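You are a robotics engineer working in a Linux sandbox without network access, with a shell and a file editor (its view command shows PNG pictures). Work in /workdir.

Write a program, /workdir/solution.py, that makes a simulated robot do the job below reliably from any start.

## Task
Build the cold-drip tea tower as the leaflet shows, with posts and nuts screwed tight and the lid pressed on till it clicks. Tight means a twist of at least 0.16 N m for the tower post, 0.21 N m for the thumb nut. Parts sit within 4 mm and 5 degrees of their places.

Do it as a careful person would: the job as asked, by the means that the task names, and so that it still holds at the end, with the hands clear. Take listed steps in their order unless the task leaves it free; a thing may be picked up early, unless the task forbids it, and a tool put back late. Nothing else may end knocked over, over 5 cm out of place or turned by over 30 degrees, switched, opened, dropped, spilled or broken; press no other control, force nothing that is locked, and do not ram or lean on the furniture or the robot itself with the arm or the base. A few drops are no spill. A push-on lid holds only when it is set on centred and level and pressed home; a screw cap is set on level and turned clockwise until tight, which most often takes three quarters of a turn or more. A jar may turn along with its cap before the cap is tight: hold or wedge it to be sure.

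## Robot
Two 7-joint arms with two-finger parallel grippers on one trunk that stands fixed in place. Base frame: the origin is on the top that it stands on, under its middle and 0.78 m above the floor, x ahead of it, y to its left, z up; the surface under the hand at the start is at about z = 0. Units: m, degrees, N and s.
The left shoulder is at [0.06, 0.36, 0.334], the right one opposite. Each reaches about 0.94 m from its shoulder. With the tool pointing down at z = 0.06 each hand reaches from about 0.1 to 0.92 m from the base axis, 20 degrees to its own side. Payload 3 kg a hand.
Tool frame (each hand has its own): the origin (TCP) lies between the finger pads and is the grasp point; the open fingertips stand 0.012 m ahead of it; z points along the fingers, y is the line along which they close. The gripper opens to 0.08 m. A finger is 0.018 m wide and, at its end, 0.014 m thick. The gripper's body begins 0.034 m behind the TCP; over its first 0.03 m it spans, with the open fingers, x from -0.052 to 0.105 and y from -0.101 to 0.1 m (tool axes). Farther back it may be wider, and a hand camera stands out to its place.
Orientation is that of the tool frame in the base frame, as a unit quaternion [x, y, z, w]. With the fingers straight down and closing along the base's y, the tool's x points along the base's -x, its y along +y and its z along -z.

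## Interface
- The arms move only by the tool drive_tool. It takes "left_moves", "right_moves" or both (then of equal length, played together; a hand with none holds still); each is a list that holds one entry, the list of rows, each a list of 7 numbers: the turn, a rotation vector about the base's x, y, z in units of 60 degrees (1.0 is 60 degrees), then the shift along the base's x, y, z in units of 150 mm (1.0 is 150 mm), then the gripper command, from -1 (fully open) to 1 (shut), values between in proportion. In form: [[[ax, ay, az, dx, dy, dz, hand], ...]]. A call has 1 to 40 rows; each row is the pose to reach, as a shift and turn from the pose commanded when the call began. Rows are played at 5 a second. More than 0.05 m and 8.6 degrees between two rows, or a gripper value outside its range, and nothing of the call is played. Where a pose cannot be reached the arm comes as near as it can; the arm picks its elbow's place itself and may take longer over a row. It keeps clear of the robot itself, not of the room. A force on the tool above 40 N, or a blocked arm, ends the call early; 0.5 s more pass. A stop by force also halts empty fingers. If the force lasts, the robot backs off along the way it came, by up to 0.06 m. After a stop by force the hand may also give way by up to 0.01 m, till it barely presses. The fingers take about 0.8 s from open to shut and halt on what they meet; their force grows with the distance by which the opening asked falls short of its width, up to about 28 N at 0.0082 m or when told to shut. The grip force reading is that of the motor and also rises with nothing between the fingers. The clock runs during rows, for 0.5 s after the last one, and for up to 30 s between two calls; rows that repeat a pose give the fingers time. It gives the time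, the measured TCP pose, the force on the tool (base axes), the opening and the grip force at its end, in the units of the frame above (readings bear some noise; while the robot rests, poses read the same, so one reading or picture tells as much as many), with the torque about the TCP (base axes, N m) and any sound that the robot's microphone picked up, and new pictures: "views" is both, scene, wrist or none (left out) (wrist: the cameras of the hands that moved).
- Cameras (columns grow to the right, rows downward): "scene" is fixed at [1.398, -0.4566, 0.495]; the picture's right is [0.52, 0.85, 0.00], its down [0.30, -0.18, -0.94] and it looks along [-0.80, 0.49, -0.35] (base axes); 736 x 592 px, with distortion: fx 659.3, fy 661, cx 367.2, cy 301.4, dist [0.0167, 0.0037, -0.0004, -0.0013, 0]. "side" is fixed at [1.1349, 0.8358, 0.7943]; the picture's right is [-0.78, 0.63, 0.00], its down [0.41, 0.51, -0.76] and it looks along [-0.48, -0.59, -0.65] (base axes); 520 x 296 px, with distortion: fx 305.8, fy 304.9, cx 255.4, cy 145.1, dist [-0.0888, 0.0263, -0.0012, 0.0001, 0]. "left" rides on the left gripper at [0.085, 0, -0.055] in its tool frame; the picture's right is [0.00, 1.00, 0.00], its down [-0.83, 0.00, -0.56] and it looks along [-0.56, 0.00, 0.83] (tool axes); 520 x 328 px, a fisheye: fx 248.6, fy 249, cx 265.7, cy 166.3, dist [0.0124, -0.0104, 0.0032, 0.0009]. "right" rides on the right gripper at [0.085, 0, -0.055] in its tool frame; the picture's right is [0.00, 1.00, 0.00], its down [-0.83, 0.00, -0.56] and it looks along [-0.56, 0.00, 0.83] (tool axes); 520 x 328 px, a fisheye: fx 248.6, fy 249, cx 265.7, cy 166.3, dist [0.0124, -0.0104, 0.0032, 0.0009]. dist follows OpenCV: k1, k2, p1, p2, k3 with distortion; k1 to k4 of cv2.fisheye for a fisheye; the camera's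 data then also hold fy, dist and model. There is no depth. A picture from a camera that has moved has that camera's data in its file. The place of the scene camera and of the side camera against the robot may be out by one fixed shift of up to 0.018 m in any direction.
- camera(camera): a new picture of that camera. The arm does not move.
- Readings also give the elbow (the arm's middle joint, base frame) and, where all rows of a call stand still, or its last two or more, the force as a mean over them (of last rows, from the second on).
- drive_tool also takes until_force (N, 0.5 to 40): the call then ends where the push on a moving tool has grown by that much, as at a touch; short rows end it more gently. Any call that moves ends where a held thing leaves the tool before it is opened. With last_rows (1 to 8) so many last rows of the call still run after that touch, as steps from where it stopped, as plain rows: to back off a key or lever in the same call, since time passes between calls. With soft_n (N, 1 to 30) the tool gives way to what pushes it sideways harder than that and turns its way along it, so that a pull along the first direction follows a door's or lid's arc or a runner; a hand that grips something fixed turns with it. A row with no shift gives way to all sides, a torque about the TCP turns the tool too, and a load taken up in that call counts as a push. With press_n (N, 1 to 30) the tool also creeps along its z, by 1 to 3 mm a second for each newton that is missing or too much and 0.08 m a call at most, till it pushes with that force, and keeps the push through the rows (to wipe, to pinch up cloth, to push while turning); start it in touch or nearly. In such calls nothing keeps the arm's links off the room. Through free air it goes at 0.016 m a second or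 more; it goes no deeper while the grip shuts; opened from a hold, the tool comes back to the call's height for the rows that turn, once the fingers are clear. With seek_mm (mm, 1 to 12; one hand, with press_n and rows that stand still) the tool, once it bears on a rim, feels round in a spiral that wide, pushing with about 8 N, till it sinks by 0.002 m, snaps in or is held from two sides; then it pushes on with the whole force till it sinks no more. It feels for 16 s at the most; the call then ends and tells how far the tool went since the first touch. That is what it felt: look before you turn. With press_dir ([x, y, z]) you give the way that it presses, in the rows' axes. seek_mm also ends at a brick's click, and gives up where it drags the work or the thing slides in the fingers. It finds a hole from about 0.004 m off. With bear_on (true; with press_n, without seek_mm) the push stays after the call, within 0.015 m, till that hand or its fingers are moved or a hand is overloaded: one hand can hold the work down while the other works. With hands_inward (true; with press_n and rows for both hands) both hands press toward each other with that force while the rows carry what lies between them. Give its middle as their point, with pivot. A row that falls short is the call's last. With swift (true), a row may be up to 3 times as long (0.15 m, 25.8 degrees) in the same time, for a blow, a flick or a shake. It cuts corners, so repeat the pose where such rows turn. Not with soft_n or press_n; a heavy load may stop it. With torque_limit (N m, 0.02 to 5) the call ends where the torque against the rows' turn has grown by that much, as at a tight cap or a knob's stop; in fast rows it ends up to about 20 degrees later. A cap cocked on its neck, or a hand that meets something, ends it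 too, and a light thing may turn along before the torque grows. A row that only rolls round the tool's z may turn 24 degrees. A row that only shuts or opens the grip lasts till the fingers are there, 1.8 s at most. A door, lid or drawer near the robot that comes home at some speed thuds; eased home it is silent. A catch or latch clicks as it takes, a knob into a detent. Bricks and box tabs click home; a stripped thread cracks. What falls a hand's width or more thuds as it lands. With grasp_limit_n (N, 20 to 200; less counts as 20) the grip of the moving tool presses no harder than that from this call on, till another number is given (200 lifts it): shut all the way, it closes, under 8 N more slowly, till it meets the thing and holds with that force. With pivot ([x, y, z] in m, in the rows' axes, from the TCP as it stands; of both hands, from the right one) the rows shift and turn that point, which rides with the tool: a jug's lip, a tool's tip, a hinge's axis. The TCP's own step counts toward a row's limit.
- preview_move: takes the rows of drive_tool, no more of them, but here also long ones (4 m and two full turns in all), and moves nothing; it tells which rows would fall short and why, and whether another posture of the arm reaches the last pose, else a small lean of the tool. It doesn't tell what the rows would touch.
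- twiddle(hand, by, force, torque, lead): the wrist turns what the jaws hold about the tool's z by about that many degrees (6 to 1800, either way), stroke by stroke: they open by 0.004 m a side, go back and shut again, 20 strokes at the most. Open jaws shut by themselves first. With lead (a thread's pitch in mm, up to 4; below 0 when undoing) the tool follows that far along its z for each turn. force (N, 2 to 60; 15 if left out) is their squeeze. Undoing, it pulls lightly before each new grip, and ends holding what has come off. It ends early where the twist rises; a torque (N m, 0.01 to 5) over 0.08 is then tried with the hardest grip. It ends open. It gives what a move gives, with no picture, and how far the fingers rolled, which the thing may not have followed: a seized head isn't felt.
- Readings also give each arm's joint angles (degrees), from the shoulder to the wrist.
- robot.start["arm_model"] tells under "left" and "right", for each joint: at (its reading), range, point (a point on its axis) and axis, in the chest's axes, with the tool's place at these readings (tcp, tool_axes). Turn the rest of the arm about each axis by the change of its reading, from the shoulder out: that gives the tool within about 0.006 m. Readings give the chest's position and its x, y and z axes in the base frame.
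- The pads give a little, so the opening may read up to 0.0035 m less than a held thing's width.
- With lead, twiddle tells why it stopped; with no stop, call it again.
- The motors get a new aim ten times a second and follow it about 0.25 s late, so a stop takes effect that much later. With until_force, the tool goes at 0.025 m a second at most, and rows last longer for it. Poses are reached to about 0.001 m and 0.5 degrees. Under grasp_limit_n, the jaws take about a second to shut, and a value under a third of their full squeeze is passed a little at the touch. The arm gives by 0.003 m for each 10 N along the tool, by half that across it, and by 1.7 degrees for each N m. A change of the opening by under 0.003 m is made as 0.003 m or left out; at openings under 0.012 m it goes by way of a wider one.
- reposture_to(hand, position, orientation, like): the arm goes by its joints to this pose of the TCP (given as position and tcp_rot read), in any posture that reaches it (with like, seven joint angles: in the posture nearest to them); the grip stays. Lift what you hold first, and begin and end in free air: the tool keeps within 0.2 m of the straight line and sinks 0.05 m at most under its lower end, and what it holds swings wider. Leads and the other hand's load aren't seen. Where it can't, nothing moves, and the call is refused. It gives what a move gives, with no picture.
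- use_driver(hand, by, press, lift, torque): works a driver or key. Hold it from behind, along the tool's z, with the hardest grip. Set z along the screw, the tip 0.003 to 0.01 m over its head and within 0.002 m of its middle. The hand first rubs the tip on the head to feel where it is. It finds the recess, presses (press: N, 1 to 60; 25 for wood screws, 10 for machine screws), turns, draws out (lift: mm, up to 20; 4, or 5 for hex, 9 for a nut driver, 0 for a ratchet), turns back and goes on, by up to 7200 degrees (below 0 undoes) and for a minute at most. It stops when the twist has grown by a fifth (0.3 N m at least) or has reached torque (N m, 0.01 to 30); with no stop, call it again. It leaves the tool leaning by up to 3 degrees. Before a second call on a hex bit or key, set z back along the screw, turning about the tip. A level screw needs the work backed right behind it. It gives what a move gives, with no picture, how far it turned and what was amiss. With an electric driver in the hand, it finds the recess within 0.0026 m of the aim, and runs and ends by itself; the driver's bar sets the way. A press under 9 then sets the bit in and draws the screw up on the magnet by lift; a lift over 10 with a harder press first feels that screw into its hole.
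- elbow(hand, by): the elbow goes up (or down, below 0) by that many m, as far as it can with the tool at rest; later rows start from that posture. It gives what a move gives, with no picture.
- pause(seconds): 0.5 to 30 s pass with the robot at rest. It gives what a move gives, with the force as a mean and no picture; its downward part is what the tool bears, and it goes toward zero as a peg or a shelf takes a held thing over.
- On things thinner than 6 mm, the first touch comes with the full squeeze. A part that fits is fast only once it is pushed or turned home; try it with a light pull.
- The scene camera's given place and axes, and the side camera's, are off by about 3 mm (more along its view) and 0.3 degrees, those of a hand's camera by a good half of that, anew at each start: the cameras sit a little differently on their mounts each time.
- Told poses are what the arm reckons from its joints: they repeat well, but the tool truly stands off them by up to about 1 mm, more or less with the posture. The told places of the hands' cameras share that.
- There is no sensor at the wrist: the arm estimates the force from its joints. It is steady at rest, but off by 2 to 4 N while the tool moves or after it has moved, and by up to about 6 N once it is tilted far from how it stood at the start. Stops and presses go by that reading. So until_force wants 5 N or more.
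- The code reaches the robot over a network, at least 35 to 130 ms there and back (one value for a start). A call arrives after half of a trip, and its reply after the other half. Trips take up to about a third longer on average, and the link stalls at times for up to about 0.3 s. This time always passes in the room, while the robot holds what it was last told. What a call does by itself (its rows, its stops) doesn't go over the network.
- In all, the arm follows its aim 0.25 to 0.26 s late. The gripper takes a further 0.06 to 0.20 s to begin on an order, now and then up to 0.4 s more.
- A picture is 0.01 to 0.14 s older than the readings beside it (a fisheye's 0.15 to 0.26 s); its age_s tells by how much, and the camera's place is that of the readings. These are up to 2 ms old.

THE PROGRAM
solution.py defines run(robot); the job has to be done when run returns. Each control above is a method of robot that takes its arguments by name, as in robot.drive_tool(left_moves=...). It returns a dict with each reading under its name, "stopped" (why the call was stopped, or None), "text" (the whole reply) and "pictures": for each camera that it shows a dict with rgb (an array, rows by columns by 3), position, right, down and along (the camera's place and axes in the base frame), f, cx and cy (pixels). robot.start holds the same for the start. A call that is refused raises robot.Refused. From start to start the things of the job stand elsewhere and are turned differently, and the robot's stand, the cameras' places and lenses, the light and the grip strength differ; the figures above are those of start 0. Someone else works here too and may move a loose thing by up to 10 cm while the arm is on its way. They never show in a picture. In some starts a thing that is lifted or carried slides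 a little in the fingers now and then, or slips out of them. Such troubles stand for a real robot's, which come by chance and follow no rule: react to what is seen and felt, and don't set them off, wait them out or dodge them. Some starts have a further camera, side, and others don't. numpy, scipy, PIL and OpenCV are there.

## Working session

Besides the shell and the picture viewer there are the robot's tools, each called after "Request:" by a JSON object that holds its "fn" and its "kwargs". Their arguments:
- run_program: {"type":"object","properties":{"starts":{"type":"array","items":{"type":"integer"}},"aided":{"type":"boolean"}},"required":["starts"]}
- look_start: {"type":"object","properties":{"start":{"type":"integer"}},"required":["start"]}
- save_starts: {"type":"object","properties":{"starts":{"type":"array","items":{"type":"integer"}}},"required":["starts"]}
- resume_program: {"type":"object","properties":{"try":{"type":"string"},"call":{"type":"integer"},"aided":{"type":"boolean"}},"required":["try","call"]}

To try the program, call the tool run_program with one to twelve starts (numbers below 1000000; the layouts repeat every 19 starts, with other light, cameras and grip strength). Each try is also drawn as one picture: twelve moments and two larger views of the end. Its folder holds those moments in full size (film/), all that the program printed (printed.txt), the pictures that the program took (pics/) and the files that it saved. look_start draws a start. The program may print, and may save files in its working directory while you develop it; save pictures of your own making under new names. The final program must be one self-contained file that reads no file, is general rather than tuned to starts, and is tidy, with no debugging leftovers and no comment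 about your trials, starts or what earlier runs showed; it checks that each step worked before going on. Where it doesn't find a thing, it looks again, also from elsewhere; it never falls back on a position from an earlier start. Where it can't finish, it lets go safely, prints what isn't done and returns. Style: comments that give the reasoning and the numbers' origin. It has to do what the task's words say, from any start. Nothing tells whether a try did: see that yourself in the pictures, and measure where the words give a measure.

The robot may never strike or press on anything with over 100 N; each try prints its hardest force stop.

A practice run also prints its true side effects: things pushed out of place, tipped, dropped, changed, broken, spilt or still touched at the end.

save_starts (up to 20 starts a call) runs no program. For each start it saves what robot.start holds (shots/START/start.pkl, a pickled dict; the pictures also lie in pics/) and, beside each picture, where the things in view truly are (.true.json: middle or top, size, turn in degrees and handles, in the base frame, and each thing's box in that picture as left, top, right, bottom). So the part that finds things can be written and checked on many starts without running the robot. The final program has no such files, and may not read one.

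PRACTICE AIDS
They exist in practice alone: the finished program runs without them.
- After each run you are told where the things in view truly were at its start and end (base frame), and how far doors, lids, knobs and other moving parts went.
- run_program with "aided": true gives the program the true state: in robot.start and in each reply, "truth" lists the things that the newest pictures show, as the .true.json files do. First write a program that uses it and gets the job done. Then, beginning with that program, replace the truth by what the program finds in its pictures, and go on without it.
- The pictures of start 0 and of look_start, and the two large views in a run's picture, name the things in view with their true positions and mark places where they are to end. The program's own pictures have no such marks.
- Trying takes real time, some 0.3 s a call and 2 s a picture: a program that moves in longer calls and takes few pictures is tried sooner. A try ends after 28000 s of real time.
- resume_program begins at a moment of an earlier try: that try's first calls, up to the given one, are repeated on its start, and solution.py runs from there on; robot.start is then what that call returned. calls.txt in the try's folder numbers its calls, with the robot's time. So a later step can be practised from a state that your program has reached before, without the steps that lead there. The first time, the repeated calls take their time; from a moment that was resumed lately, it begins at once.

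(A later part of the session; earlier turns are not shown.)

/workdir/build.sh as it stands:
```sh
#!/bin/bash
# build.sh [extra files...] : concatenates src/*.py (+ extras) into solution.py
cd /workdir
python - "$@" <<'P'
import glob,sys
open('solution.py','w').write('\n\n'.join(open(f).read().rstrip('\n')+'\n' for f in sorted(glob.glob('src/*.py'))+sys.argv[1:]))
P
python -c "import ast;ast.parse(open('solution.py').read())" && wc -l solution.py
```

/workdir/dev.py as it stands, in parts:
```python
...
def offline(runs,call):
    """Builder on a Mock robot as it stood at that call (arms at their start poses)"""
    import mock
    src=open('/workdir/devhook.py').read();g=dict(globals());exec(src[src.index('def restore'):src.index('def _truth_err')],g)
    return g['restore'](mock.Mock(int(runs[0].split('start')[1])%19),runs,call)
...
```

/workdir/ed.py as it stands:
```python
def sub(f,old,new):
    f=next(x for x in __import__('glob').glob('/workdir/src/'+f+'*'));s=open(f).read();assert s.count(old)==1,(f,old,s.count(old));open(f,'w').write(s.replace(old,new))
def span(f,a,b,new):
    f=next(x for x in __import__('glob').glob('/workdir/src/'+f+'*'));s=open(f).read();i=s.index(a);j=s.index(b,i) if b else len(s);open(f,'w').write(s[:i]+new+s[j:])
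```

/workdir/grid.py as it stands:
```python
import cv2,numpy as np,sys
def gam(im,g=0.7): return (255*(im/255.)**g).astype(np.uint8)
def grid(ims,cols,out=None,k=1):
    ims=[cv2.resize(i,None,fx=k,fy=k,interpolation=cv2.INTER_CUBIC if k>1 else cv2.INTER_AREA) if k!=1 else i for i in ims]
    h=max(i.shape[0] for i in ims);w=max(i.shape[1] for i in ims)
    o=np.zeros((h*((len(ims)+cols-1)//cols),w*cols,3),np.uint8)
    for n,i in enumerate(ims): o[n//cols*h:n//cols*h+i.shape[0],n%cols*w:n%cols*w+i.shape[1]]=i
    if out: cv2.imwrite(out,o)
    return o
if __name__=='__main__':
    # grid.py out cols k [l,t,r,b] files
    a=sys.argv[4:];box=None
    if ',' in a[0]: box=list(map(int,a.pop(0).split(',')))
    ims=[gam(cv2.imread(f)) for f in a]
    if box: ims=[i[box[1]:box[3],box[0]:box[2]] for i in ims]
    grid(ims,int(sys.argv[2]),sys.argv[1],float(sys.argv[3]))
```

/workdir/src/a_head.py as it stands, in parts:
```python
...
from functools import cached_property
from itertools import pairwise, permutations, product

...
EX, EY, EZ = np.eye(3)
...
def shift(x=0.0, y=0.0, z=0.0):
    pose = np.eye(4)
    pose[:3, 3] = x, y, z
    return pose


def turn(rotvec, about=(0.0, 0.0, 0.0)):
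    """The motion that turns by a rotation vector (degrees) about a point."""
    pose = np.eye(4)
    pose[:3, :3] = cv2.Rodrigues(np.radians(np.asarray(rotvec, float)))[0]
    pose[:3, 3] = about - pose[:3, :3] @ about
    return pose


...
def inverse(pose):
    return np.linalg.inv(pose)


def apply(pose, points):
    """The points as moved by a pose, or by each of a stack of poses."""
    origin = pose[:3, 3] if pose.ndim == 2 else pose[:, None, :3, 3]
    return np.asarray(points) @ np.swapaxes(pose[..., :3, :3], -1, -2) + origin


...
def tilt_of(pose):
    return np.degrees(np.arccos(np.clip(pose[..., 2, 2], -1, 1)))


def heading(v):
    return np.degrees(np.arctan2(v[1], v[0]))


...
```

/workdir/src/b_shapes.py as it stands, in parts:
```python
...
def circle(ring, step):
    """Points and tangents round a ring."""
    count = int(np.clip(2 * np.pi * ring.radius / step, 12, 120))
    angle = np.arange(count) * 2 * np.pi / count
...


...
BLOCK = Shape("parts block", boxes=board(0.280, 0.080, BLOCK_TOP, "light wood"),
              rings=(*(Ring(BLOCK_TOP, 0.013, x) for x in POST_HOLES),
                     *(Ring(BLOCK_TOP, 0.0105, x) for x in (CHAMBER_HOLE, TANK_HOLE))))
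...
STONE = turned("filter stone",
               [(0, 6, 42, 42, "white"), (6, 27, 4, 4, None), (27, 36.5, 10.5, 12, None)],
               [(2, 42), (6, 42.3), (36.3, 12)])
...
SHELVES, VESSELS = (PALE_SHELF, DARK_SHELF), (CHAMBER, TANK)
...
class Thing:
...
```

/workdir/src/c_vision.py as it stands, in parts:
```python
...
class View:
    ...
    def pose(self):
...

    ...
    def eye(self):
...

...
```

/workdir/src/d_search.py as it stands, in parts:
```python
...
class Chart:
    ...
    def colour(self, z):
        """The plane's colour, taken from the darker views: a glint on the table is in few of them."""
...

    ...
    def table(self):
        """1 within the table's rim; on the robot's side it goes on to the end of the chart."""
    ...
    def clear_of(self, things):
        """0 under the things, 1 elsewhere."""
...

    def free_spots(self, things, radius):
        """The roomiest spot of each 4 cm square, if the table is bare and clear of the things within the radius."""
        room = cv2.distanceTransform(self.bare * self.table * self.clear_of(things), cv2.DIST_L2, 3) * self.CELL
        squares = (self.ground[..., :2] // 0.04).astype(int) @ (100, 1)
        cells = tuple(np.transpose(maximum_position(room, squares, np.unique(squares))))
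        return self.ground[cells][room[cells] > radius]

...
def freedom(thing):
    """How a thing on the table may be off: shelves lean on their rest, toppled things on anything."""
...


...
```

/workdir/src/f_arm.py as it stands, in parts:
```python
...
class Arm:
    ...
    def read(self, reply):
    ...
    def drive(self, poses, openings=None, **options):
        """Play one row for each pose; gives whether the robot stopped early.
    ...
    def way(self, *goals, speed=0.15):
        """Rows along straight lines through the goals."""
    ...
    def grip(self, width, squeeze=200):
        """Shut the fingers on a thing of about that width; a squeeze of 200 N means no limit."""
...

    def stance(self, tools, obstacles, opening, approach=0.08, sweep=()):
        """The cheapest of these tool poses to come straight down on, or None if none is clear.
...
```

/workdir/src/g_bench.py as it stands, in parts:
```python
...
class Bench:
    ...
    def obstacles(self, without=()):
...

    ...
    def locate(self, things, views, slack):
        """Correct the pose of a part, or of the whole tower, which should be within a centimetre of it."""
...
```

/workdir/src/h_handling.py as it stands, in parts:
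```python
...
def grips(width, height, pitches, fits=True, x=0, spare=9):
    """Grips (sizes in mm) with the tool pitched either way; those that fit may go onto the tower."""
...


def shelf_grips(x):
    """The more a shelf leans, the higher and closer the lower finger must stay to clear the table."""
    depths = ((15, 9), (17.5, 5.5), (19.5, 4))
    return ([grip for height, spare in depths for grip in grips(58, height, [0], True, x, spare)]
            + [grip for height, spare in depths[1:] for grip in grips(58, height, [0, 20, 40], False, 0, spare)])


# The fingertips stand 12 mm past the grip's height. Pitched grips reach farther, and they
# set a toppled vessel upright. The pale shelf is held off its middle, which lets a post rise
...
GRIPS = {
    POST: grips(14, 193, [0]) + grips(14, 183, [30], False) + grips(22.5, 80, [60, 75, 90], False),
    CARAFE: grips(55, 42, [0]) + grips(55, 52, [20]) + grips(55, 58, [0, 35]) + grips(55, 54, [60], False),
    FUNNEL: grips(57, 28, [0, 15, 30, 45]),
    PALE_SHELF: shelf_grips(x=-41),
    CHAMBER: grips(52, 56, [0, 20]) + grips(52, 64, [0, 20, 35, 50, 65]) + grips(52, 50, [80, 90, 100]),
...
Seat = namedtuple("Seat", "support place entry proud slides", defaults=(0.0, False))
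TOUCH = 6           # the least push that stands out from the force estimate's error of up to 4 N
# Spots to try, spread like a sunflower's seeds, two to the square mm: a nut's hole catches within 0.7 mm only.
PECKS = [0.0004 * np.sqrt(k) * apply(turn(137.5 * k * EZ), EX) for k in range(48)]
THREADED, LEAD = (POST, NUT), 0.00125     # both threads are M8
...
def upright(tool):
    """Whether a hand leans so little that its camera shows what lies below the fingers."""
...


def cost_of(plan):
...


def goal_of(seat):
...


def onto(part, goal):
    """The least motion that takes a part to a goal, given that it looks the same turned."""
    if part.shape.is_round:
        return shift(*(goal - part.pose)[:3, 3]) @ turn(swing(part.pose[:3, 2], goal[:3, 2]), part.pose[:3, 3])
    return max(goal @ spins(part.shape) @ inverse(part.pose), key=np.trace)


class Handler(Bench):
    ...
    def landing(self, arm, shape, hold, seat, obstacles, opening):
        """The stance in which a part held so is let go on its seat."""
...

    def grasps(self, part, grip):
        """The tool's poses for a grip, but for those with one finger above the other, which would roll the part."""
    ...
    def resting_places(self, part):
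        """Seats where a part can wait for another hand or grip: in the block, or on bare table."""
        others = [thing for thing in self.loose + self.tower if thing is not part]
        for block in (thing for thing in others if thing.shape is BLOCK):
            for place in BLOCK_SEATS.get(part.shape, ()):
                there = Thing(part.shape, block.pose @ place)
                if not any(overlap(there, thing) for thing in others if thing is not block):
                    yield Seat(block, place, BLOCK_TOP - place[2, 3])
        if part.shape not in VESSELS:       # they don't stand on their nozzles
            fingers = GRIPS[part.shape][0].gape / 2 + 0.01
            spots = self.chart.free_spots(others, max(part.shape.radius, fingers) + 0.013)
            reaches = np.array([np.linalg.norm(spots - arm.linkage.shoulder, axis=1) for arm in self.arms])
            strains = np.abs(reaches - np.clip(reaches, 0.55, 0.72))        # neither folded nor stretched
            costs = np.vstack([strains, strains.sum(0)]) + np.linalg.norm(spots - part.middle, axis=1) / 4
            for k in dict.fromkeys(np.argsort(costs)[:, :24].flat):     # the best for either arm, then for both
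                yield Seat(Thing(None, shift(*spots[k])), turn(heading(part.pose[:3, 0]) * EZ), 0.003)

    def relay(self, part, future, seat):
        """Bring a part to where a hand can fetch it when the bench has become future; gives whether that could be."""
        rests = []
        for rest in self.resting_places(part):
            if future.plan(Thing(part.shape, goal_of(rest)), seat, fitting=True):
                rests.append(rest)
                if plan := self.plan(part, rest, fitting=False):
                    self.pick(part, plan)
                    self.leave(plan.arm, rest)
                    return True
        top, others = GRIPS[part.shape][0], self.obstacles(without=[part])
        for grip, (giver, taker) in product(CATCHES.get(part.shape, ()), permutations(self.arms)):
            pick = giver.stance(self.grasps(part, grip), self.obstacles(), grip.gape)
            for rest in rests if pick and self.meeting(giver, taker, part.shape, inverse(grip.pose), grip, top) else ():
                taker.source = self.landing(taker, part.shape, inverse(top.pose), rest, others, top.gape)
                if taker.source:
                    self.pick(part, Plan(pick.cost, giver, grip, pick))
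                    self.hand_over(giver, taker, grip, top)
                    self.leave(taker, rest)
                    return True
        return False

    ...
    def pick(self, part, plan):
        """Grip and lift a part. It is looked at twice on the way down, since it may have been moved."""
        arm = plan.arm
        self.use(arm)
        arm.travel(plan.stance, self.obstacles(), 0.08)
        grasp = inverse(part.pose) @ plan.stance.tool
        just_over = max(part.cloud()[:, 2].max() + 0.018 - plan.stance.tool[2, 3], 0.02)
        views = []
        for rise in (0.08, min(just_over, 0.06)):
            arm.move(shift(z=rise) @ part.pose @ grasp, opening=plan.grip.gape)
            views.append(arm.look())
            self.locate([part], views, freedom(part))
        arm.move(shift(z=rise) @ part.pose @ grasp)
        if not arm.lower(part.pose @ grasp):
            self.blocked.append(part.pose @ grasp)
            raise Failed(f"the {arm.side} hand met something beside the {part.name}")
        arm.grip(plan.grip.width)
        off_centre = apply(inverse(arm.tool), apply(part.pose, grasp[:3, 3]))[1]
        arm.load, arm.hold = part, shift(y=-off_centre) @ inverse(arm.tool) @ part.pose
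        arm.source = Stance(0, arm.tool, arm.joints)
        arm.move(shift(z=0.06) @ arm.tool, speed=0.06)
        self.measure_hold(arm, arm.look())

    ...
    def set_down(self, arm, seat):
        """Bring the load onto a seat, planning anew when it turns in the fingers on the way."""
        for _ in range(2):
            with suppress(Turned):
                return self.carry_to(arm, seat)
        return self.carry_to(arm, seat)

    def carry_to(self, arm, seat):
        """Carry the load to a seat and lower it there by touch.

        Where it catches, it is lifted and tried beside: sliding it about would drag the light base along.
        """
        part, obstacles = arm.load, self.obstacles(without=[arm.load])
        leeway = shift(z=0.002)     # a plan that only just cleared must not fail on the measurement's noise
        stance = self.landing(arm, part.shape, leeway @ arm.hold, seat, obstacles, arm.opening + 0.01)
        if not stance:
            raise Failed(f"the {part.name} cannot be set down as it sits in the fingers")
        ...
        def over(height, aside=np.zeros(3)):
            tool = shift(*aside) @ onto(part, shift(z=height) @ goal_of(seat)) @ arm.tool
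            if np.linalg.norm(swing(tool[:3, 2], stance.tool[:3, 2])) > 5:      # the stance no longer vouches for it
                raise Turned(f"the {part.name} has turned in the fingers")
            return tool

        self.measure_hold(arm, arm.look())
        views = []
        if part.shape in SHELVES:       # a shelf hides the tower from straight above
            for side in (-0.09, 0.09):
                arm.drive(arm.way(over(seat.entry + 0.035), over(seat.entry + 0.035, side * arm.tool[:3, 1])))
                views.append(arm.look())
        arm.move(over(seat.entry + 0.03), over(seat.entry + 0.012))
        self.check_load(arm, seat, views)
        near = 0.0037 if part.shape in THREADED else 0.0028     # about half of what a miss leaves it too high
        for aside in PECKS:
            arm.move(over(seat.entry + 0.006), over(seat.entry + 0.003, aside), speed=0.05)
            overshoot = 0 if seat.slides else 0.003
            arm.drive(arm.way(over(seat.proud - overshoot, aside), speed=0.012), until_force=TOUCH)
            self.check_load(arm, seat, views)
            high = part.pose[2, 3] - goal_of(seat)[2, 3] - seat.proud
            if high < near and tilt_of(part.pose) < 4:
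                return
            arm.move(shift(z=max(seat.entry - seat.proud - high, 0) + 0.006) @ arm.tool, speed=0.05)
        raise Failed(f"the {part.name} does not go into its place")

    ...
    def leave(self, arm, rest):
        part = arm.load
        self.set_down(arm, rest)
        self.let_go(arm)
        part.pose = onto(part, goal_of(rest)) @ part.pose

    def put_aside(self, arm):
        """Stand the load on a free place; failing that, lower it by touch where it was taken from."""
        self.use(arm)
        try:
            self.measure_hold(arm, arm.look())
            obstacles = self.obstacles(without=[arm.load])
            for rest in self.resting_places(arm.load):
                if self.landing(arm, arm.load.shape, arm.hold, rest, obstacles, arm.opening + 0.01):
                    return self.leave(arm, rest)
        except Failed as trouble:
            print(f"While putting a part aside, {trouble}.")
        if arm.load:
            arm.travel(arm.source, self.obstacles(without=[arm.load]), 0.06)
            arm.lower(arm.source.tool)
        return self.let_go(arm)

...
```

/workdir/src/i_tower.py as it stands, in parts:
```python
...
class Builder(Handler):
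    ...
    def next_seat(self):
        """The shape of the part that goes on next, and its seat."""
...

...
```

```bash
cd /workdir && cat > e1.py <<'E'
from ed import *
span('d_','''    def free_spots(''','''        squares =''','''    def free_spots(self, things, radius, offsets):
        """The roomiest spot of each 4 cm square, if the table is free within the radius at these offsets from it."""
        room = cv2.distanceTransform(self.bare * self.table * self.clear_of(things), cv2.DIST_L2, 3) * self.CELL
        room = np.min([np.roll(room, cells, (1, 0)) for cells in (-offsets[:, :2] / self.CELL).astype(int)], 0)
''')
span('h_','''def shelf_grips(x):''','''# The fingertips stand''','''SHELF_SLANT = 12     # of the diagonal of a shelf's section, 58 by 12 mm


def shelf_grips(x):
    """The more a shelf leans, the higher and closer the lower finger must stay to clear the table.

    One that leans away from the hand's reach is moved by two opposite edges, with the hand more upright.
    """
    depths = ((15, 9), (17.5, 5.5), (19.5, 4))
    edgewise, = grips(59, 13, [0], False, 0, 6)
    return ([grip for height, spare in depths for grip in grips(58, height, [0], True, x, spare)]
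            + [grip for height, spare in depths[1:] for grip in grips(58, height, [0, 20, 40], False, 0, spare)]
            + [edgewise._replace(pose=turn(roll * EX, 0.006 * EZ) @ edgewise.pose)
               for roll in (SHELF_SLANT, -SHELF_SLANT)])


''')
span('h_','''        if part.shape not in VESSELS:       # they''','''        top, others = GRIPS''','''        if part.shape in VESSELS:       # they don't stand on their nozzles
            return
        yaw = turn(heading(part.pose[:3, 0]) * EZ)
        radius, offsets, places = GRIPS[part.shape][0].gape / 2 + 0.01, [0], [np.eye(4)]
        if part.shape in SHELVES:       # one that is held by its edges comes down on an edge, and settles when let go
            offsets = [-0.07, 0, 0.07]
            places += [turn(side * SHELF_SLANT * EX, -side * 0.029 * EY) for side in (1, -1)]
        else:
            radius = max(radius, part.shape.radius)
        spots = self.chart.free_spots(others, radius + 0.013, np.outer(offsets, yaw[:3, 0]))
        reaches = np.array([np.linalg.norm(spots - arm.linkage.shoulder, axis=1) for arm in self.arms])
        strains = np.abs(reaches - np.clip(reaches, 0.55, 0.72))        # neither folded nor stretched
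        costs = np.vstack([strains, strains.sum(0)]) + np.linalg.norm(spots - part.middle, axis=1) / 4
        best = dict.fromkeys(np.argsort(costs)[:, :20].flat)        # for either arm, and for both
        for k, place in product(best, places):
            yield Seat(Thing(None, shift(*spots[k]) @ yaw), place, 0.003)

    def relay(self, part, future, seat):
        """Bring a part to where a hand can fetch it when the bench has become future; gives whether that could be."""
        rests = list(self.resting_places(part))
        onward = [cost_of(future.plan(Thing(part.shape, settled(rest)), seat, fitting=True)) for rest in rests]
        rests = [rests[k] for k in np.argsort(onward) if onward[k] < np.inf]
        ways = ((plan, rest) for rest in rests if (plan := self.plan(part, rest, fitting=False)))
        if ways := list(islice(ways, 4)):
            plan, rest = min(ways, key=lambda way: way[0].cost)
            self.pick(part, plan)
            self.leave(plan.arm, rest)
            return True
''')
sub('h_','''def onto(part, goal):''','''def settled(rest):
    """The pose that a part takes when it is let go at a resting place."""
    return goal_of(rest) if rest.support.shape is BLOCK else rest.support.pose


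def onto(part, goal):''')
sub('h_','''        part.pose = onto(part, goal_of(rest)) @ part.pose''','''        part.pose = onto(part, settled(rest)) @ part.pose''')
sub('a_','import pairwise,','import islice, pairwise,')
sub('h_','''            self.locate([part], views, freedom(part))
''','''            self.locate([part], views[-1:], freedom(part))
        self.locate([part], views, freedom(part))
''')
span('h_','''        for _ in range(2):
            with suppress(Turned):''','''        """Carry the load to a seat''','''        pecks = iter(PECKS if arm.load.shape in THREADED else 2 * PECKS[:16])
        for _ in range(4):
            with suppress(Turned):
                return self.carry_to(arm, seat, pecks)
        return self.carry_to(arm, seat, pecks)

    def carry_to(self, arm, seat, pecks):
''')
sub('h_','''PECKS = [0.0004 * np.sqrt(k) * apply(turn(137.5 * k * EZ), EX) for k in range(48)]''','''PECKS = np.array([0.0004 * np.sqrt(k) * apply(turn(137.5 * k * EZ), EX) for k in range(48)])''')
sub('h_','''two to the square mm: a nut's hole catches within 0.7 mm only.
''','''two to the square mm: a thread catches within 0.7 mm only,
# the other parts within twice that.
''')
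sub('h_','''        if part.shape in SHELVES:       # a shelf hides the tower from straight above
            for side in (-0.09, 0.09):
                arm.drive(arm.way(over(seat.entry + 0.035), over(seat.entry + 0.035, side * arm.tool[:3, 1])))
''','''        if part.shape in SHELVES and seat.support in self.tower:       # a shelf hides the tower from straight above
            for aside in np.array([(-0.015, -0.11, 0), (-0.015, 0.11, 0)]) @ arm.tool[:3, :3].T * (1, 1, 0):
                arm.drive(arm.way(over(seat.entry + 0.035), over(seat.entry + 0.035, aside)))
''')
sub('h_','for aside in PECKS:','for aside in pecks:')
sub('h_','''            arm.drive(arm.way(over(seat.proud - overshoot, aside), speed=0.012), until_force=TOUCH)
''','''            touched = arm.drive(arm.way(over(seat.proud - overshoot, aside), speed=0.012), until_force=TOUCH)
            if part.shape is STONE and not touched:     # behind the chamber's glass it is too faint to be measured
                return
''')
sub('h_','''tilt_of(part.pose) < 4:
                return''','''tilt_of(inverse(goal_of(seat)) @ part.pose) < 4:
                return''')
sub('h_','''            for rest in self.resting_places(arm.load):
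                if self.landing(arm, arm.load.shape, arm.hold, rest, obstacles, arm.opening + 0.01):
                    return self.leave(arm, rest)
''','''            rests = list(self.resting_places(arm.load))
            costs = [cost_of(self.landing(arm, arm.load.shape, arm.hold, rest, obstacles, arm.opening + 0.018))
                     for rest in rests]
            if np.isfinite(costs).any():
                return self.leave(arm, rests[np.argmin(costs)])
''')
E
python3 e1.py; cat > t5.py <<'E'
from dev import *
b=offline(['027_start54'],487)
shape,seat=b.next_seat();part=[t for t in b.loose if t.shape is shape][0]
print(len(list(b.resting_places(part))))
b.pick=lambda part,plan: print('pick',plan.arm.side,plan.cost,plan.grip.pose.round(3))
b.leave=lambda arm,rest: print(goal_of(rest).round(3))
t=time.time();print(b.relay(part,b,seat),time.time()-t)
E
python3 t5.py
```

```text
39
False 6.406103134155273
```

```bash
cd /workdir && cat >> t5.py <<'E'
print('pick',[(a.side,[cost_of(a.stance(b.grasps(part,g),b.obstacles(),g.gape)) for g in GRIPS[shape][-2:]]) for a in b.arms])
R=list(b.resting_places(part));O=b.obstacles(without=[part])
for k in range(0,len(R),3):
    print(settled(R[k])[:2,3].round(2),round(cost_of(b.plan(Thing(shape,settled(R[k])),seat,True)),1),[round(cost_of(b.landing(b.arms[1],shape,inverse(g.pose),r,O,g.width+.01)),1) for g in GRIPS[shape][-2:] for r in R[k+1:k+3]])
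c=b.chart
im=gam(c.colour(0).clip(0,255))[...,::-1].copy();free=c.bare*c.table*c.clear_of(b.loose+b.tower)
im[free==0]=im[free==0]*.6+np.array([100,0,0])
for r in R: cv2.circle(im,tuple(((goal_of(r)[:2,3]-c.ground[0,0,:2])/c.CELL).astype(int).tolist()),3,(0,255,0),-1)
cv2.imwrite('v/a.png',np.rot90(im)[:,::-1])
E
python3 t5.py | sed 's/np.float64//g'
```

```text
39
False 6.631062984466553
pick [('right', [inf, inf]), ('left', [(1.4897246047744759), (2.392111162071957)])]
[ 0.75 -0.22] 4.7 [inf, inf, inf, inf]
[ 0.8  -0.09] inf [inf, inf, inf, inf]
[ 0.8  -0.08] inf [inf, inf, inf, inf]
[ 0.8 -0. ] inf [inf, inf, inf, inf]
[0.8 0. ] inf [inf, inf, inf, inf]
[ 0.81 -0.08] inf [inf, inf, inf, inf]
[ 0.81 -0.08] inf [inf, inf, inf, inf]
[ 0.81 -0.04] inf [inf, inf, inf, inf]
[0.81 0.  ] inf [inf, inf, inf, inf]
[ 0.79 -0.4 ] 3.7 [inf, inf, inf, inf]
[ 0.8 -0.4] 3.8 [inf, inf, inf, inf]
[0.82 0.04] inf [inf, inf, inf, inf]
[ 0.83 -0.42] 4.2 [inf, inf, inf, inf]
```

View /workdir/v/a.png

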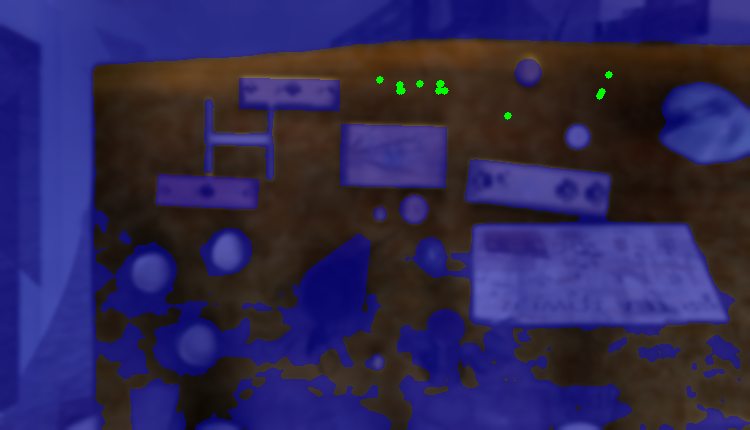

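```bash
cd /workdir && cat > e1.py <<'E'
from ed import *
span('h_','''SHELF_SLANT = 12''','''# The fingertips stand''','''def shelf_grips(x):
    """The more a shelf leans, the higher and closer the lower finger must stay to clear the table.

    One that leans out of the hand's reach is held by two opposite edges: across 58 by 12 mm, that is at 12 degrees.
    """
    depths = ((15, 9), (17.5, 5.5), (19.5, 4))
    deep, = grips(59, 13, [0], True, x, 6)
    return ([grip for height, spare in depths for grip in grips(58, height, [0], True, x, spare)]
            + [deep._replace(pose=turn(roll * EX, 0.006 * EZ) @ deep.pose) for roll in (12, -12)]
            + [grip for height, spare in depths[1:] for grip in grips(58, height, [0, 20, 40], False, 0, spare)])


''')
span('h_','''def settled(rest):''','''def onto(part''','')
sub('h_','Thing(part.shape, settled(rest))','Thing(part.shape, goal_of(rest))')
sub('h_','onto(part, settled(rest))','onto(part, goal_of(rest))')
sub('h_','tilt_of(inverse(goal_of(seat)) @ part.pose) < 4','tilt_of(part.pose) < 4')
span('h_','''        yaw = turn(heading(part.pose[:3, 0]) * EZ)
''','''    def relay(''','''        radius, offsets, yaws = GRIPS[part.shape][0].gape / 2 + 0.01, (-0.06, 0, 0.06), (0, 90)
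        if part.shape.is_round:
            radius, offsets, yaws = max(radius, part.shape.radius), [0], [0]
        for place in (turn(yaw * EZ) for yaw in yaws):
            spots = self.chart.free_spots(others, radius + 0.013, np.outer(offsets, place[:3, 0]))
            reaches = np.array([np.linalg.norm(spots - arm.linkage.shoulder, axis=1) for arm in self.arms])
            strains = np.abs(reaches - np.clip(reaches, 0.55, 0.72))        # neither folded nor stretched
            costs = np.vstack([strains, strains.sum(0)]) + np.linalg.norm(spots - part.middle, axis=1) / 4
            for k in dict.fromkeys(np.argsort(costs)[:, :20].flat):     # the best for either arm, and for both
                yield Seat(Thing(None, shift(*spots[k])), place, 0.003)

''')
E
python3 e1.py; cat > t5.py <<'E'
from dev import *
b=offline(['027_start54'],487)
shape,seat=b.next_seat();part=[t for t in b.loose if t.shape is shape][0]
print([goal_of(r)[:2,3].round(2).tolist() for r in b.resting_places(part)][::3])
p=b.plan(part,seat,True);print(p.cost,p.arm.side,p.stance.tool.round(3))
E
python3 t5.py; python3 - <<'E'
import glob,re
for f in sorted(glob.glob('/workdir/runs/02[267]*/log.txt')):
    print(f.split('/')[3][9:],' '.join(m[0]+'/'+m[1]+'/'+m[2] for m in re.findall(r'PICK fit_next \w+ shelf .* pitch(\d+) h(\d+) cost(\S+)',open(f).read())),end='; ')
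E
```

```text
[[0.59, 0.18], [0.75, -0.45], [0.52, -0.68], [0.71, 0.54], [0.79, -0.12], [0.8, -0.03], [0.81, -0.08], [0.8, -0.4], [0.8, -0.4]]
4.205106577926737 left [[ 0.017  0.996 -0.089  0.792]
 [ 1.    -0.017  0.001  0.262]
 [-0.    -0.089 -0.996  0.021]
 [ 0.     0.     0.     1.   ]]
12 0/15/3.9 0/15/0.5; 14 0/15/3.9 0/15/3.9 0/18/2.6; 4 0/18/7.3 0/15/0.5; 8 0/15/4.0 0/15/4.0 0/15/1.3; 39 0/15/4.0 0/20/4.3 0/15/0.6; 40 0/15/4.0 0/15/0.5; 41 0/18/3.9 0/15/0.5; 43 0/15/3.9 0/15/0.4; 47 0/15/4.0 0/20/1.4; 51 0/15/4.0 0/20/3.3; 55 0/15/4.0 0/15/0.4; 56 0/15/4.3 0/15/0.7; 44 0/15/4.0 0/15/0.7 0/15/0.7 0/15/1.1; 45 0/18/4.0 0/15/0.5; 48 0/15/3.9 0/15/0.5; 49 0/15/4.0 0/15/0.7; 53 0/20/4.9 0/15/0.5; 54 ; 57 0/20/5.0 0/15/0.5; 70 0/15/4.0 0/20/3.2; 
```

```bash
cd /workdir && ./build.sh devhook.py; python3 -c "import solution"
```

```text
2126 solution.py
```

Request:
{"fn": "run_program", "kwargs": {"starts": [73,58,61,65,69,71,74,63], "aided": true}}

```text
start 73: the program ran to its end; ended at 1546 s after 796 calls; force stops 0; side effects: none; picture: runs/028_start73/film.png
truly, at the start (base frame, m): tower base middle [0.665, 0.016, 0.017], turned 93.0 degrees; pale shelf middle [0.791, 0.222, 0.015], turned 89.0 degrees; dark shelf middle [0.595, 0.385, 0.012], turned -92.0 degrees; tea carafe middle [0.71, -0.15, 0.031], turned 93.0 degrees; steel funnel middle [0.714, -0.279, 0.014], turned 99.0 degrees; leaf chamber middle [0.792, -0.024, 0.036], turned 90.0 degrees; filter stone middle [0.704, -0.354, 0.019], turned 78.0 degrees; drip spreader middle [0.833, -0.256, 0.009], turned -60.0 degrees; water tank middle [0.475, -0.061, 0.052], turned -168.0 degrees; tower post middle [0.591, -0.385, 0.115], turned 83.0 degrees; thumb nut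 middle [0.646, 0.182, 0.008], turned -102.0 degrees; tower post middle [0.597, -0.33, 0.115], turned 83.0 degrees; thumb nut middle [0.85, 0.169, 0.008], turned -96.0 degrees; tank lid middle [0.817, -0.161, 0.016], turned 2.0 degrees; leaflet middle [0.43, -0.36, 0.133], turned 90.0 degrees; teapot lid middle [0.397, 0.132, 0.116], turned 150.0 degrees
truly, at the end (base frame, m): tower base middle [0.684, -0.001, 0.017], turned 76.0 degrees; pale shelf middle [0.685, 0.0, 0.121], turned 75.0 degrees; dark shelf middle [0.684, 0.0, 0.221], turned 75.0 degrees; tea carafe middle [0.684, -0.001, 0.046], turned 85.0 degrees; steel funnel middle [0.686, 0.0, 0.075], turned -155.0 degrees; leaf chamber middle [0.684, -0.001, 0.141], turned -12.0 degrees; filter stone middle [0.685, 0.0, 0.15], turned 168.0 degrees; drip spreader middle [0.685, 0.0, 0.179], turned 49.0 degrees; water tank middle [0.684, 0.0, 0.253], turned 103.0 degrees; tower post middle [0.665, -0.078, 0.131], turned 138.0 degrees; thumb nut middle [0.704, 0.077, 0.235], turned -77.0 degrees; tower post middle [0.704, 0.077, 0.131], turned 64.0 degrees; thumb nut middle [0.665, -0.078, 0.235], turned 89.0 degrees; tank lid middle [0.684, 0.0, 0.313], turned 112.0 degrees; tasting bowl middle [0.44, 0.49, 0.015], turned 90.0 degrees; leaflet middle [0.43, -0.36, 0.133], turned 90.0 degrees
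real 2580 s 4 v197 seen_in tower base m0.71/0.38 d[-0.   0.5  0.5] T0.0 err[0.7 0.5 0.5] trueT0 
  #794 v197 seen_in tank lid m0.62/0.18 d[-0.9  1.4  1.6] T2.0 err[-0.3  1.4  1.6] trueT0 
The tea tower is built.

start 58: the program ran to its end; ended at 1422 s after 772 calls; force stops 0; side effects: none; picture: runs/028_start58/film.png
truly, at the start (base frame, m): tower base middle [0.507, 0.082, 0.017], turned 91.0 degrees; pale shelf middle [0.625, 0.354, 0.018], turned -91.0 degrees; dark shelf middle [0.473, 0.312, 0.014], turned 60.0 degrees; tea carafe middle [0.654, -0.069, 0.031], turned -161.0 degrees; steel funnel middle [0.565, -0.21, 0.014], turned 129.0 degrees; leaf chamber middle [0.47, -0.185, 0.048], turned 90.0 degrees; filter stone middle [0.606, -0.368, 0.019], turned -63.0 degrees; drip spreader middle [0.481, -0.445, 0.009], turned -84.0 degrees; water tank middle [0.574, -0.073, 0.029], turned 95.0 degrees; tower post middle [0.47, -0.31, 0.115], turned 90.0 degrees; thumb nut middle [0.625, 0.036, 0.008], turned 25.0 degrees; tower post middle [0.47, -0.255, 0.115], turned 90.0 degrees; thumb nut middle [0.711, -0.005, 0.008], turned -70.0 degrees; tank lid middle [0.68, -0.189, 0.016], turned 46.0 degrees; linen napkin middle [0.594, -0.552, 0.016], its own corners [[0.579, -0.573, 0.001], [0.607, -0.482, 0.001], [0.553, -0.459, 0.024], [0.545, -0.682, 0.002]], 30% lying open; parts block middle [0.47, -0.2, 0.017], turned 90.0 degrees
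truly, at the end (base frame, m): tower base middle [0.502, 0.082, 0.017], turned 89.0 degrees; pale shelf middle [0.502, 0.083, 0.121], turned -91.0 degrees; dark shelf middle [0.503, 0.082, 0.221], turned 89.0 degrees; tea carafe middle [0.502, 0.081, 0.046], turned 59.0 degrees; steel funnel middle [0.501, 0.083, 0.075], turned 90.0 degrees; leaf chamber middle [0.502, 0.084, 0.141], turned 42.0 degrees; filter stone middle [0.503, 0.084, 0.15], turned -100.0 degrees; drip spreader middle [0.502, 0.085, 0.179], turned -17.0 degrees; water tank middle [0.502, 0.082, 0.253], turned -143.0 degrees; tower post middle [0.504, 0.162, 0.131], turned 123.0 degrees; thumb nut middle [0.504, 0.162, 0.235], turned -72.0 degrees; tower post middle [0.5, 0.002, 0.131], turned -172.0 degrees; thumb nut middle [0.5, 0.002, 0.235], turned -111.0 degrees; tank lid middle [0.502, 0.082, 0.315], turned -89.0 degrees; tasting bowl middle [0.29, 0.54, 0.015], turned 90.0 degrees; leaflet middle [0.263, -0.356, 0.133], turned 101.0 degrees
real 2374 s 182 seen_in tower base m0.72/0.38 d[ 0.3 -0.   0.9] T0.0 err[-0.8  0.6  0.9] trueT0 
  #770 v182 seen_in tank lid m0.64/0.26 d[-0.3  0.6 -0.2] T0.7 err[-1.2  1.2 -1.8] trueT0 
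The tea tower is built.

start 61: the program ran to its end; ended at 3178 s after 1319 calls; force stops 2, the hardest at 45 N; side effects: tower high on the floor; picture: runs/028_start61/film.png
truly, at the start (base frame, m): tower base middle [0.672, 0.114, 0.017], turned 93.0 degrees; pale shelf middle [0.686, 0.283, 0.012], turned -175.0 degrees; dark shelf middle [0.623, 0.441, 0.017], turned -70.0 degrees; tea carafe middle [0.559, 0.015, 0.031], turned -84.0 degrees; steel funnel middle [0.795, -0.374, 0.014], turned 140.0 degrees; leaf chamber middle [0.708, -0.184, 0.027], turned -43.0 degrees; filter stone middle [0.782, 0.02, 0.019], turned 1.0 degrees; drip spreader middle [0.768, -0.083, 0.009], turned 147.0 degrees; water tank middle [0.518, -0.138, 0.036], turned 90.0 degrees; tower post middle [0.62, -0.31, 0.115], turned 90.0 degrees; thumb nut middle [0.849, -0.114, 0.008], turned -166.0 degrees; tower post middle [0.62, -0.255, 0.115], turned 90.0 degrees; thumb nut middle [0.806, 0.144, 0.008], turned -87.0 degrees; tank lid middle [0.78, -0.237, 0.016], turned -139.0 degrees; teapot lid middle [0.397, 0.181, 0.116], turned 150.0 degrees; parts block middle [0.62, -0.2, 0.017], turned 90.0 degrees
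truly, at the end (base frame, m): tower base middle [0.67, 0.11, 0.017], turned 90.0 degrees; pale shelf middle [0.67, 0.111, 0.121], turned -90.0 degrees; dark shelf middle [1.194, 0.254, -0.774], turned -164.0 degrees; tea carafe middle [0.67, 0.11, 0.046], turned -88.0 degrees; steel funnel middle [0.669, 0.111, 0.075], turned 151.0 degrees; leaf chamber middle [0.669, 0.111, 0.141], turned -60.0 degrees; filter stone middle [0.67, 0.111, 0.15], turned -130.0 degrees; drip spreader middle [0.669, 0.111, 0.179], turned -69.0 degrees; water tank middle [0.62, -0.096, 0.06], turned -40.0 degrees; tower post middle [0.67, 0.03, 0.131], turned 47.0 degrees; thumb nut middle [0.415, 0.314, 0.008], turned 117.0 degrees; tower post middle [0.669, 0.19, 0.131], turned 17.0 degrees; thumb nut middle [0.679, 0.513, 0.008], turned 32.0 degrees; tank lid middle [0.497, 0.28, 0.016], turned 97.0 degrees; tasting bowl middle [0.44, 0.54, 0.015], turned 90.0 degrees
real 4749 s . 0.] T0.1 err[-525.  -143.8  995.1] trueT0 FAIL
Setback: the dark shelf is not where it was.
Not done: fit the dark shelf, fit the thumb nut, fit the thumb nut, fit the water tank, fit the tank lid.

start 65: the program ran to its end; ended at 1632 s after 795 calls; force stops 0; side effects: none; picture: runs/028_start65/film.png
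truly, at the start (base frame, m): tower base middle [0.495, 0.066, 0.017], turned -100.0 degrees; pale shelf middle [0.556, 0.396, 0.018], turned 99.0 degrees; dark shelf middle [0.441, 0.415, 0.018], turned -98.0 degrees; tea carafe middle [0.635, 0.081, 0.031], turned -154.0 degrees; steel funnel middle [0.581, -0.147, 0.014], turned 88.0 degrees; leaf chamber middle [0.563, -0.354, 0.036], turned 29.0 degrees; filter stone middle [0.613, -0.246, 0.019], turned 91.0 degrees; drip spreader middle [0.688, -0.063, 0.009], turned -59.0 degrees; water tank middle [0.361, -0.115, 0.03], turned 90.0 degrees; tower post middle [0.47, -0.31, 0.115], turned 90.0 degrees; thumb nut middle [0.663, 0.216, 0.008], turned -173.0 degrees; tower post middle [0.47, -0.255, 0.115], turned 90.0 degrees; thumb nut middle [0.436, 0.223, 0.008], turned 23.0 degrees; tank lid middle [0.668, -0.343, 0.016], turned 167.0 degrees; linen napkin middle [0.594, -0.552, 0.016], its own corners [[0.579, -0.573, 0.001], [0.607, -0.482, 0.001], [0.553, -0.459, 0.024], [0.545, -0.682, 0.002]], 30% lying open; parts block middle [0.47, -0.2, 0.017], turned 90.0 degrees
truly, at the end (base frame, m): tower base middle [0.501, 0.055, 0.017], turned -108.0 degrees; pale shelf middle [0.5, 0.054, 0.121], turned 72.0 degrees; dark shelf middle [0.5, 0.055, 0.221], turned 72.0 degrees; tea carafe middle [0.501, 0.055, 0.046], turned -157.0 degrees; steel funnel middle [0.5, 0.055, 0.075], turned -37.0 degrees; leaf chamber middle [0.499, 0.054, 0.141], turned 129.0 degrees; filter stone middle [0.5, 0.054, 0.15], turned -48.0 degrees; drip spreader middle [0.499, 0.055, 0.179], turned 161.0 degrees; water tank middle [0.5, 0.055, 0.253], turned 139.0 degrees; tower post middle [0.525, 0.131, 0.131], turned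 61.0 degrees; thumb nut middle [0.476, -0.021, 0.235], turned -32.0 degrees; tower post middle [0.476, -0.021, 0.131], turned 148.0 degrees; thumb nut middle [0.525, 0.131, 0.235], turned 23.0 degrees; tank lid middle [0.5, 0.055, 0.313], turned -174.0 degrees; tasting bowl middle [0.29, 0.54, 0.015], turned 90.0 degrees
real 2654 s 212 seen_in tower base m0.72/0.41 d[ 0.4 -0.1  0.5] T0.1 err[-1.4 -0.9  0.5] trueT0 
  #793 v212 seen_in tank lid m0.63/0.22 d[-0.1 -0.2  0.4] T0.3 err[-0.7 -0.9  0.4] trueT0 
The tea tower is built.

start 69: the program ran to its end; ended at 1455 s after 760 calls; force stops 0; side effects: none; picture: runs/028_start69/film.png
truly, at the start (base frame, m): tower base middle [0.605, 0.115, 0.017], turned 92.0 degrees; pale shelf middle [0.638, 0.372, 0.018], turned 99.0 degrees; dark shelf middle [0.549, 0.358, 0.018], turned 99.0 degrees; tea carafe middle [0.378, -0.017, 0.031], turned 58.0 degrees; steel funnel middle [0.676, -0.318, 0.014], turned 124.0 degrees; leaf chamber middle [0.611, -0.35, 0.027], turned 64.0 degrees; filter stone middle [0.453, -0.432, 0.019], turned 87.0 degrees; drip spreader middle [0.706, -0.198, 0.009], turned -111.0 degrees; water tank middle [0.638, -0.108, 0.033], turned 133.0 degrees; tower post middle [0.498, -0.311, 0.115], turned 83.0 degrees; thumb nut middle [0.736, -0.022, 0.008], turned 33.0 degrees; tower post middle [0.504, -0.256, 0.115], turned 83.0 degrees; thumb nut middle [0.732, 0.368, 0.008], turned 48.0 degrees; tank lid middle [0.711, -0.101, 0.016], turned 174.0 degrees; parts block middle [0.51, -0.202, 0.017], turned 83.0 degrees; leaflet middle [0.309, -0.324, 0.133], turned 88.0 degrees
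truly, at the end (base frame, m): tower base middle [0.614, 0.1, 0.017], turned 76.0 degrees; pale shelf middle [0.613, 0.099, 0.121], turned 76.0 degrees; dark shelf middle [0.613, 0.099, 0.221], turned 76.0 degrees; tea carafe middle [0.614, 0.1, 0.046], turned 57.0 degrees; steel funnel middle [0.615, 0.1, 0.075], turned 166.0 degrees; leaf chamber middle [0.613, 0.099, 0.141], turned 32.0 degrees; filter stone middle [0.613, 0.098, 0.15], turned 37.0 degrees; drip spreader middle [0.612, 0.1, 0.179], turned 139.0 degrees; water tank middle [0.614, 0.099, 0.253], turned 156.0 degrees; tower post middle [0.633, 0.177, 0.131], turned -31.0 degrees; thumb nut middle [0.633, 0.177, 0.235], turned 112.0 degrees; tower post middle [0.595, 0.022, 0.131], turned 172.0 degrees; thumb nut middle [0.595, 0.022, 0.235], turned 91.0 degrees; tank lid middle [0.614, 0.099, 0.313], turned -159.0 degrees; tasting bowl middle [0.34, 0.54, 0.015], turned 90.0 degrees
real 2404 s 192 seen_in tower base m0.75/0.40 d[ 0.4  0.3 -0.6] T0.0 err[-1.  -1.1 -0.6] trueT0 
  #759 v192 seen_in tank lid m0.68/0.19 d[ 0.2  0.  -0.2] T0.3 err[-0.8  0.  -1.3] trueT0 
The tea tower is built.

start 71: the program ran to its end; ended at 1513 s after 767 calls; force stops 0; side effects: none; picture: runs/028_start71/film.png
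truly, at the start (base frame, m): tower base middle [0.72, 0.195, 0.017], turned 90.0 degrees; pale shelf middle [0.71, 0.467, 0.018], turned -80.0 degrees; dark shelf middle [0.582, 0.532, 0.015], turned 95.0 degrees; tea carafe middle [0.543, 0.162, 0.031], turned 17.0 degrees; steel funnel middle [0.658, -0.235, 0.014], turned 59.0 degrees; leaf chamber middle [0.604, -0.023, 0.036], turned -7.0 degrees; filter stone middle [0.68, -0.123, 0.019], turned -128.0 degrees; drip spreader middle [0.801, -0.107, 0.009], turned -134.0 degrees; water tank middle [0.534, 0.054, 0.06], turned 90.0 degrees; tower post middle [0.533, -0.161, 0.115], turned 90.0 degrees; thumb nut middle [0.557, 0.331, 0.008], turned -59.0 degrees; tower post middle [0.533, -0.106, 0.115], turned 90.0 degrees; thumb nut middle [0.716, -0.003, 0.008], turned -73.0 degrees; tank lid middle [0.773, -0.227, 0.016], turned 86.0 degrees; teapot lid middle [0.347, 0.281, 0.116], turned 150.0 degrees; dark teapot middle [0.35, 0.28, 0.053], turned 150.0 degrees
truly, at the end (base frame, m): tower base middle [0.714, 0.195, 0.017], turned 85.0 degrees; pale shelf middle [0.714, 0.195, 0.121], turned -94.0 degrees; dark shelf middle [0.714, 0.196, 0.221], turned -95.0 degrees; tea carafe middle [0.715, 0.196, 0.046], turned -39.0 degrees; steel funnel middle [0.714, 0.195, 0.075], turned -33.0 degrees; leaf chamber middle [0.714, 0.195, 0.141], turned 27.0 degrees; filter stone middle [0.714, 0.195, 0.15], turned 172.0 degrees; drip spreader middle [0.714, 0.195, 0.179], turned 171.0 degrees; water tank middle [0.714, 0.196, 0.253], turned -151.0 degrees; tower post middle [0.708, 0.116, 0.131], turned -138.0 degrees; thumb nut middle [0.708, 0.116, 0.235], turned 24.0 degrees; tower post middle [0.721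, 0.275, 0.131], turned 164.0 degrees; thumb nut middle [0.721, 0.275, 0.235], turned -166.0 degrees; tank lid middle [0.714, 0.196, 0.313], turned -146.0 degrees; tasting bowl middle [0.39, 0.64, 0.015], turned 90.0 degrees; tasting bowl middle [0.25, 0.55, 0.015], turned 90.0 degrees
real 2780 s 191 seen_in tower base m0.71/0.41 d[ 0.2 -0.2  0.1] T0.1 err[-0.7  1.5  0.1] trueT0 
  #766 v191 seen_in tank lid m0.59/0.19 d[-0.5  1.2  1.5] T0.6 err[-0.8  1.8  1.1] trueT0 
The tea tower is built.

start 74: the program ran to its end; ended at 1480 s after 743 calls; force stops 0; side effects: none; picture: runs/028_start74/film.png
truly, at the start (base frame, m): tower base middle [0.62, 0.09, 0.017], turned 90.0 degrees; pale shelf middle [0.693, 0.419, 0.018], turned 98.0 degrees; dark shelf middle [0.589, 0.326, 0.017], turned 92.0 degrees; tea carafe middle [0.744, 0.174, 0.031], turned 153.0 degrees; steel funnel middle [0.622, -0.387, 0.014], turned -167.0 degrees; leaf chamber middle [0.54, -0.35, 0.036], turned -89.0 degrees; filter stone middle [0.75, 0.027, 0.019], turned 58.0 degrees; drip spreader middle [0.642, -0.177, 0.009], turned -160.0 degrees; water tank middle [0.682, -0.082, 0.029], turned -91.0 degrees; tower post middle [0.539, -0.291, 0.115], turned 89.0 degrees; thumb nut middle [0.513, 0.015, 0.008], turned -169.0 degrees; tower post middle [0.54, -0.236, 0.115], turned 89.0 degrees; thumb nut middle [0.522, 0.275, 0.008], turned -24.0 degrees; tank lid middle [0.778, -0.215, 0.016], turned -31.0 degrees; parts block middle [0.541, -0.181, 0.017], turned 89.0 degrees; teapot lid middle [0.347, 0.181, 0.116], turned 150.0 degrees
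truly, at the end (base frame, m): tower base middle [0.62, 0.087, 0.017], turned 87.0 degrees; pale shelf middle [0.62, 0.088, 0.121], turned 87.0 degrees; dark shelf middle [0.62, 0.087, 0.221], turned 87.0 degrees; tea carafe middle [0.621, 0.087, 0.046], turned 103.0 degrees; steel funnel middle [0.621, 0.088, 0.075], turned -155.0 degrees; leaf chamber middle [0.621, 0.088, 0.141], turned 38.0 degrees; filter stone middle [0.622, 0.089, 0.15], turned 147.0 degrees; drip spreader middle [0.62, 0.089, 0.179], turned -144.0 degrees; water tank middle [0.62, 0.088, 0.253], turned -79.0 degrees; tower post middle [0.625, 0.167, 0.131], turned -38.0 degrees; thumb nut middle [0.616, 0.007, 0.235], turned -35.0 degrees; tower post middle [0.616, 0.007, 0.131], turned -43.0 degrees; thumb nut middle [0.625, 0.167, 0.235], turned -31.0 degrees; tank lid middle [0.62, 0.088, 0.313], turned 74.0 degrees; tasting bowl middle [0.39, 0.54, 0.015], turned 90.0 degrees; leaflet middle [0.342, -0.335, 0.133], turned 89.0 degrees
real 2693 s #742 v180 seen_in tower base m0.71/0.31 d[-0.7  1.1 -0.3] T0.1 err[-0.4  0.8 -0.3] trueT0 
  #742 v180 seen_in tank lid m0.61/0.23 d[0.3 1.2 1. ] T1.1 err[0.  0.7 0.2] trueT0 
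The tea tower is built.

start 63: the program ran to its end; ended at 1493 s after 769 calls; force stops 0; side effects: none; picture: runs/028_start63/film.png
truly, at the start (base frame, m): tower base middle [0.554, 0.209, 0.017], turned -91.0 degrees; pale shelf middle [0.745, 0.444, 0.017], turned -79.0 degrees; dark shelf middle [0.586, 0.452, 0.018], turned 50.0 degrees; tea carafe middle [0.716, 0.199, 0.031], turned -152.0 degrees; steel funnel middle [0.666, -0.241, 0.014], turned 69.0 degrees; leaf chamber middle [0.561, -0.079, 0.048], turned 94.0 degrees; filter stone middle [0.692, -0.089, 0.019], turned 63.0 degrees; drip spreader middle [0.755, 0.036, 0.009], turned -162.0 degrees; water tank middle [0.668, 0.047, 0.052], turned -94.0 degrees; tower post middle [0.571, -0.204, 0.115], turned 94.0 degrees; thumb nut middle [0.799, 0.17, 0.008], turned -13.0 degrees; tower post middle [0.567, -0.149, 0.115], turned 94.0 degrees; thumb nut middle [0.694, 0.293, 0.008], turned 88.0 degrees; tank lid middle [0.786, -0.135, 0.016], turned 48.0 degrees; parts block middle [0.562, -0.094, 0.017], turned 94.0 degrees; leaflet middle [0.394, -0.176, 0.133], turned 92.0 degrees
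truly, at the end (base frame, m): tower base middle [0.555, 0.206, 0.017], turned -95.0 degrees; pale shelf middle [0.555, 0.207, 0.121], turned -95.0 degrees; dark shelf middle [0.556, 0.206, 0.221], turned 85.0 degrees; tea carafe middle [0.555, 0.206, 0.046], turned -144.0 degrees; steel funnel middle [0.555, 0.207, 0.075], turned 53.0 degrees; leaf chamber middle [0.555, 0.208, 0.141], turned 48.0 degrees; filter stone middle [0.557, 0.209, 0.15], turned 28.0 degrees; drip spreader middle [0.556, 0.208, 0.179], turned -64.0 degrees; water tank middle [0.556, 0.206, 0.253], turned 175.0 degrees; tower post middle [0.562, 0.286, 0.131], turned 44.0 degrees; thumb nut middle [0.562, 0.286, 0.235], turned -105.0 degrees; tower post middle [0.548, 0.126, 0.131], turned -32.0 degrees; thumb nut middle [0.548, 0.127, 0.235], turned 82.0 degrees; tank lid middle [0.556, 0.205, 0.315], turned 124.0 degrees; tasting bowl middle [0.39, 0.69, 0.015], turned 90.0 degrees; tasting bowl middle [0.25, 0.6, 0.015], turned 90.0 degrees
real 2597 s #768 v189 seen_in tower base m0.72/0.44 d[0.5 0.3 1.3] T0.0 err[0.8 0.5 1.3] trueT0 
  #768 v189 seen_in tank lid m0.66/0.22 d[ 0.1  0.  -0. ] T1.4 err[-0.2  1.  -1.3] trueT0 
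The tea tower is built.
```

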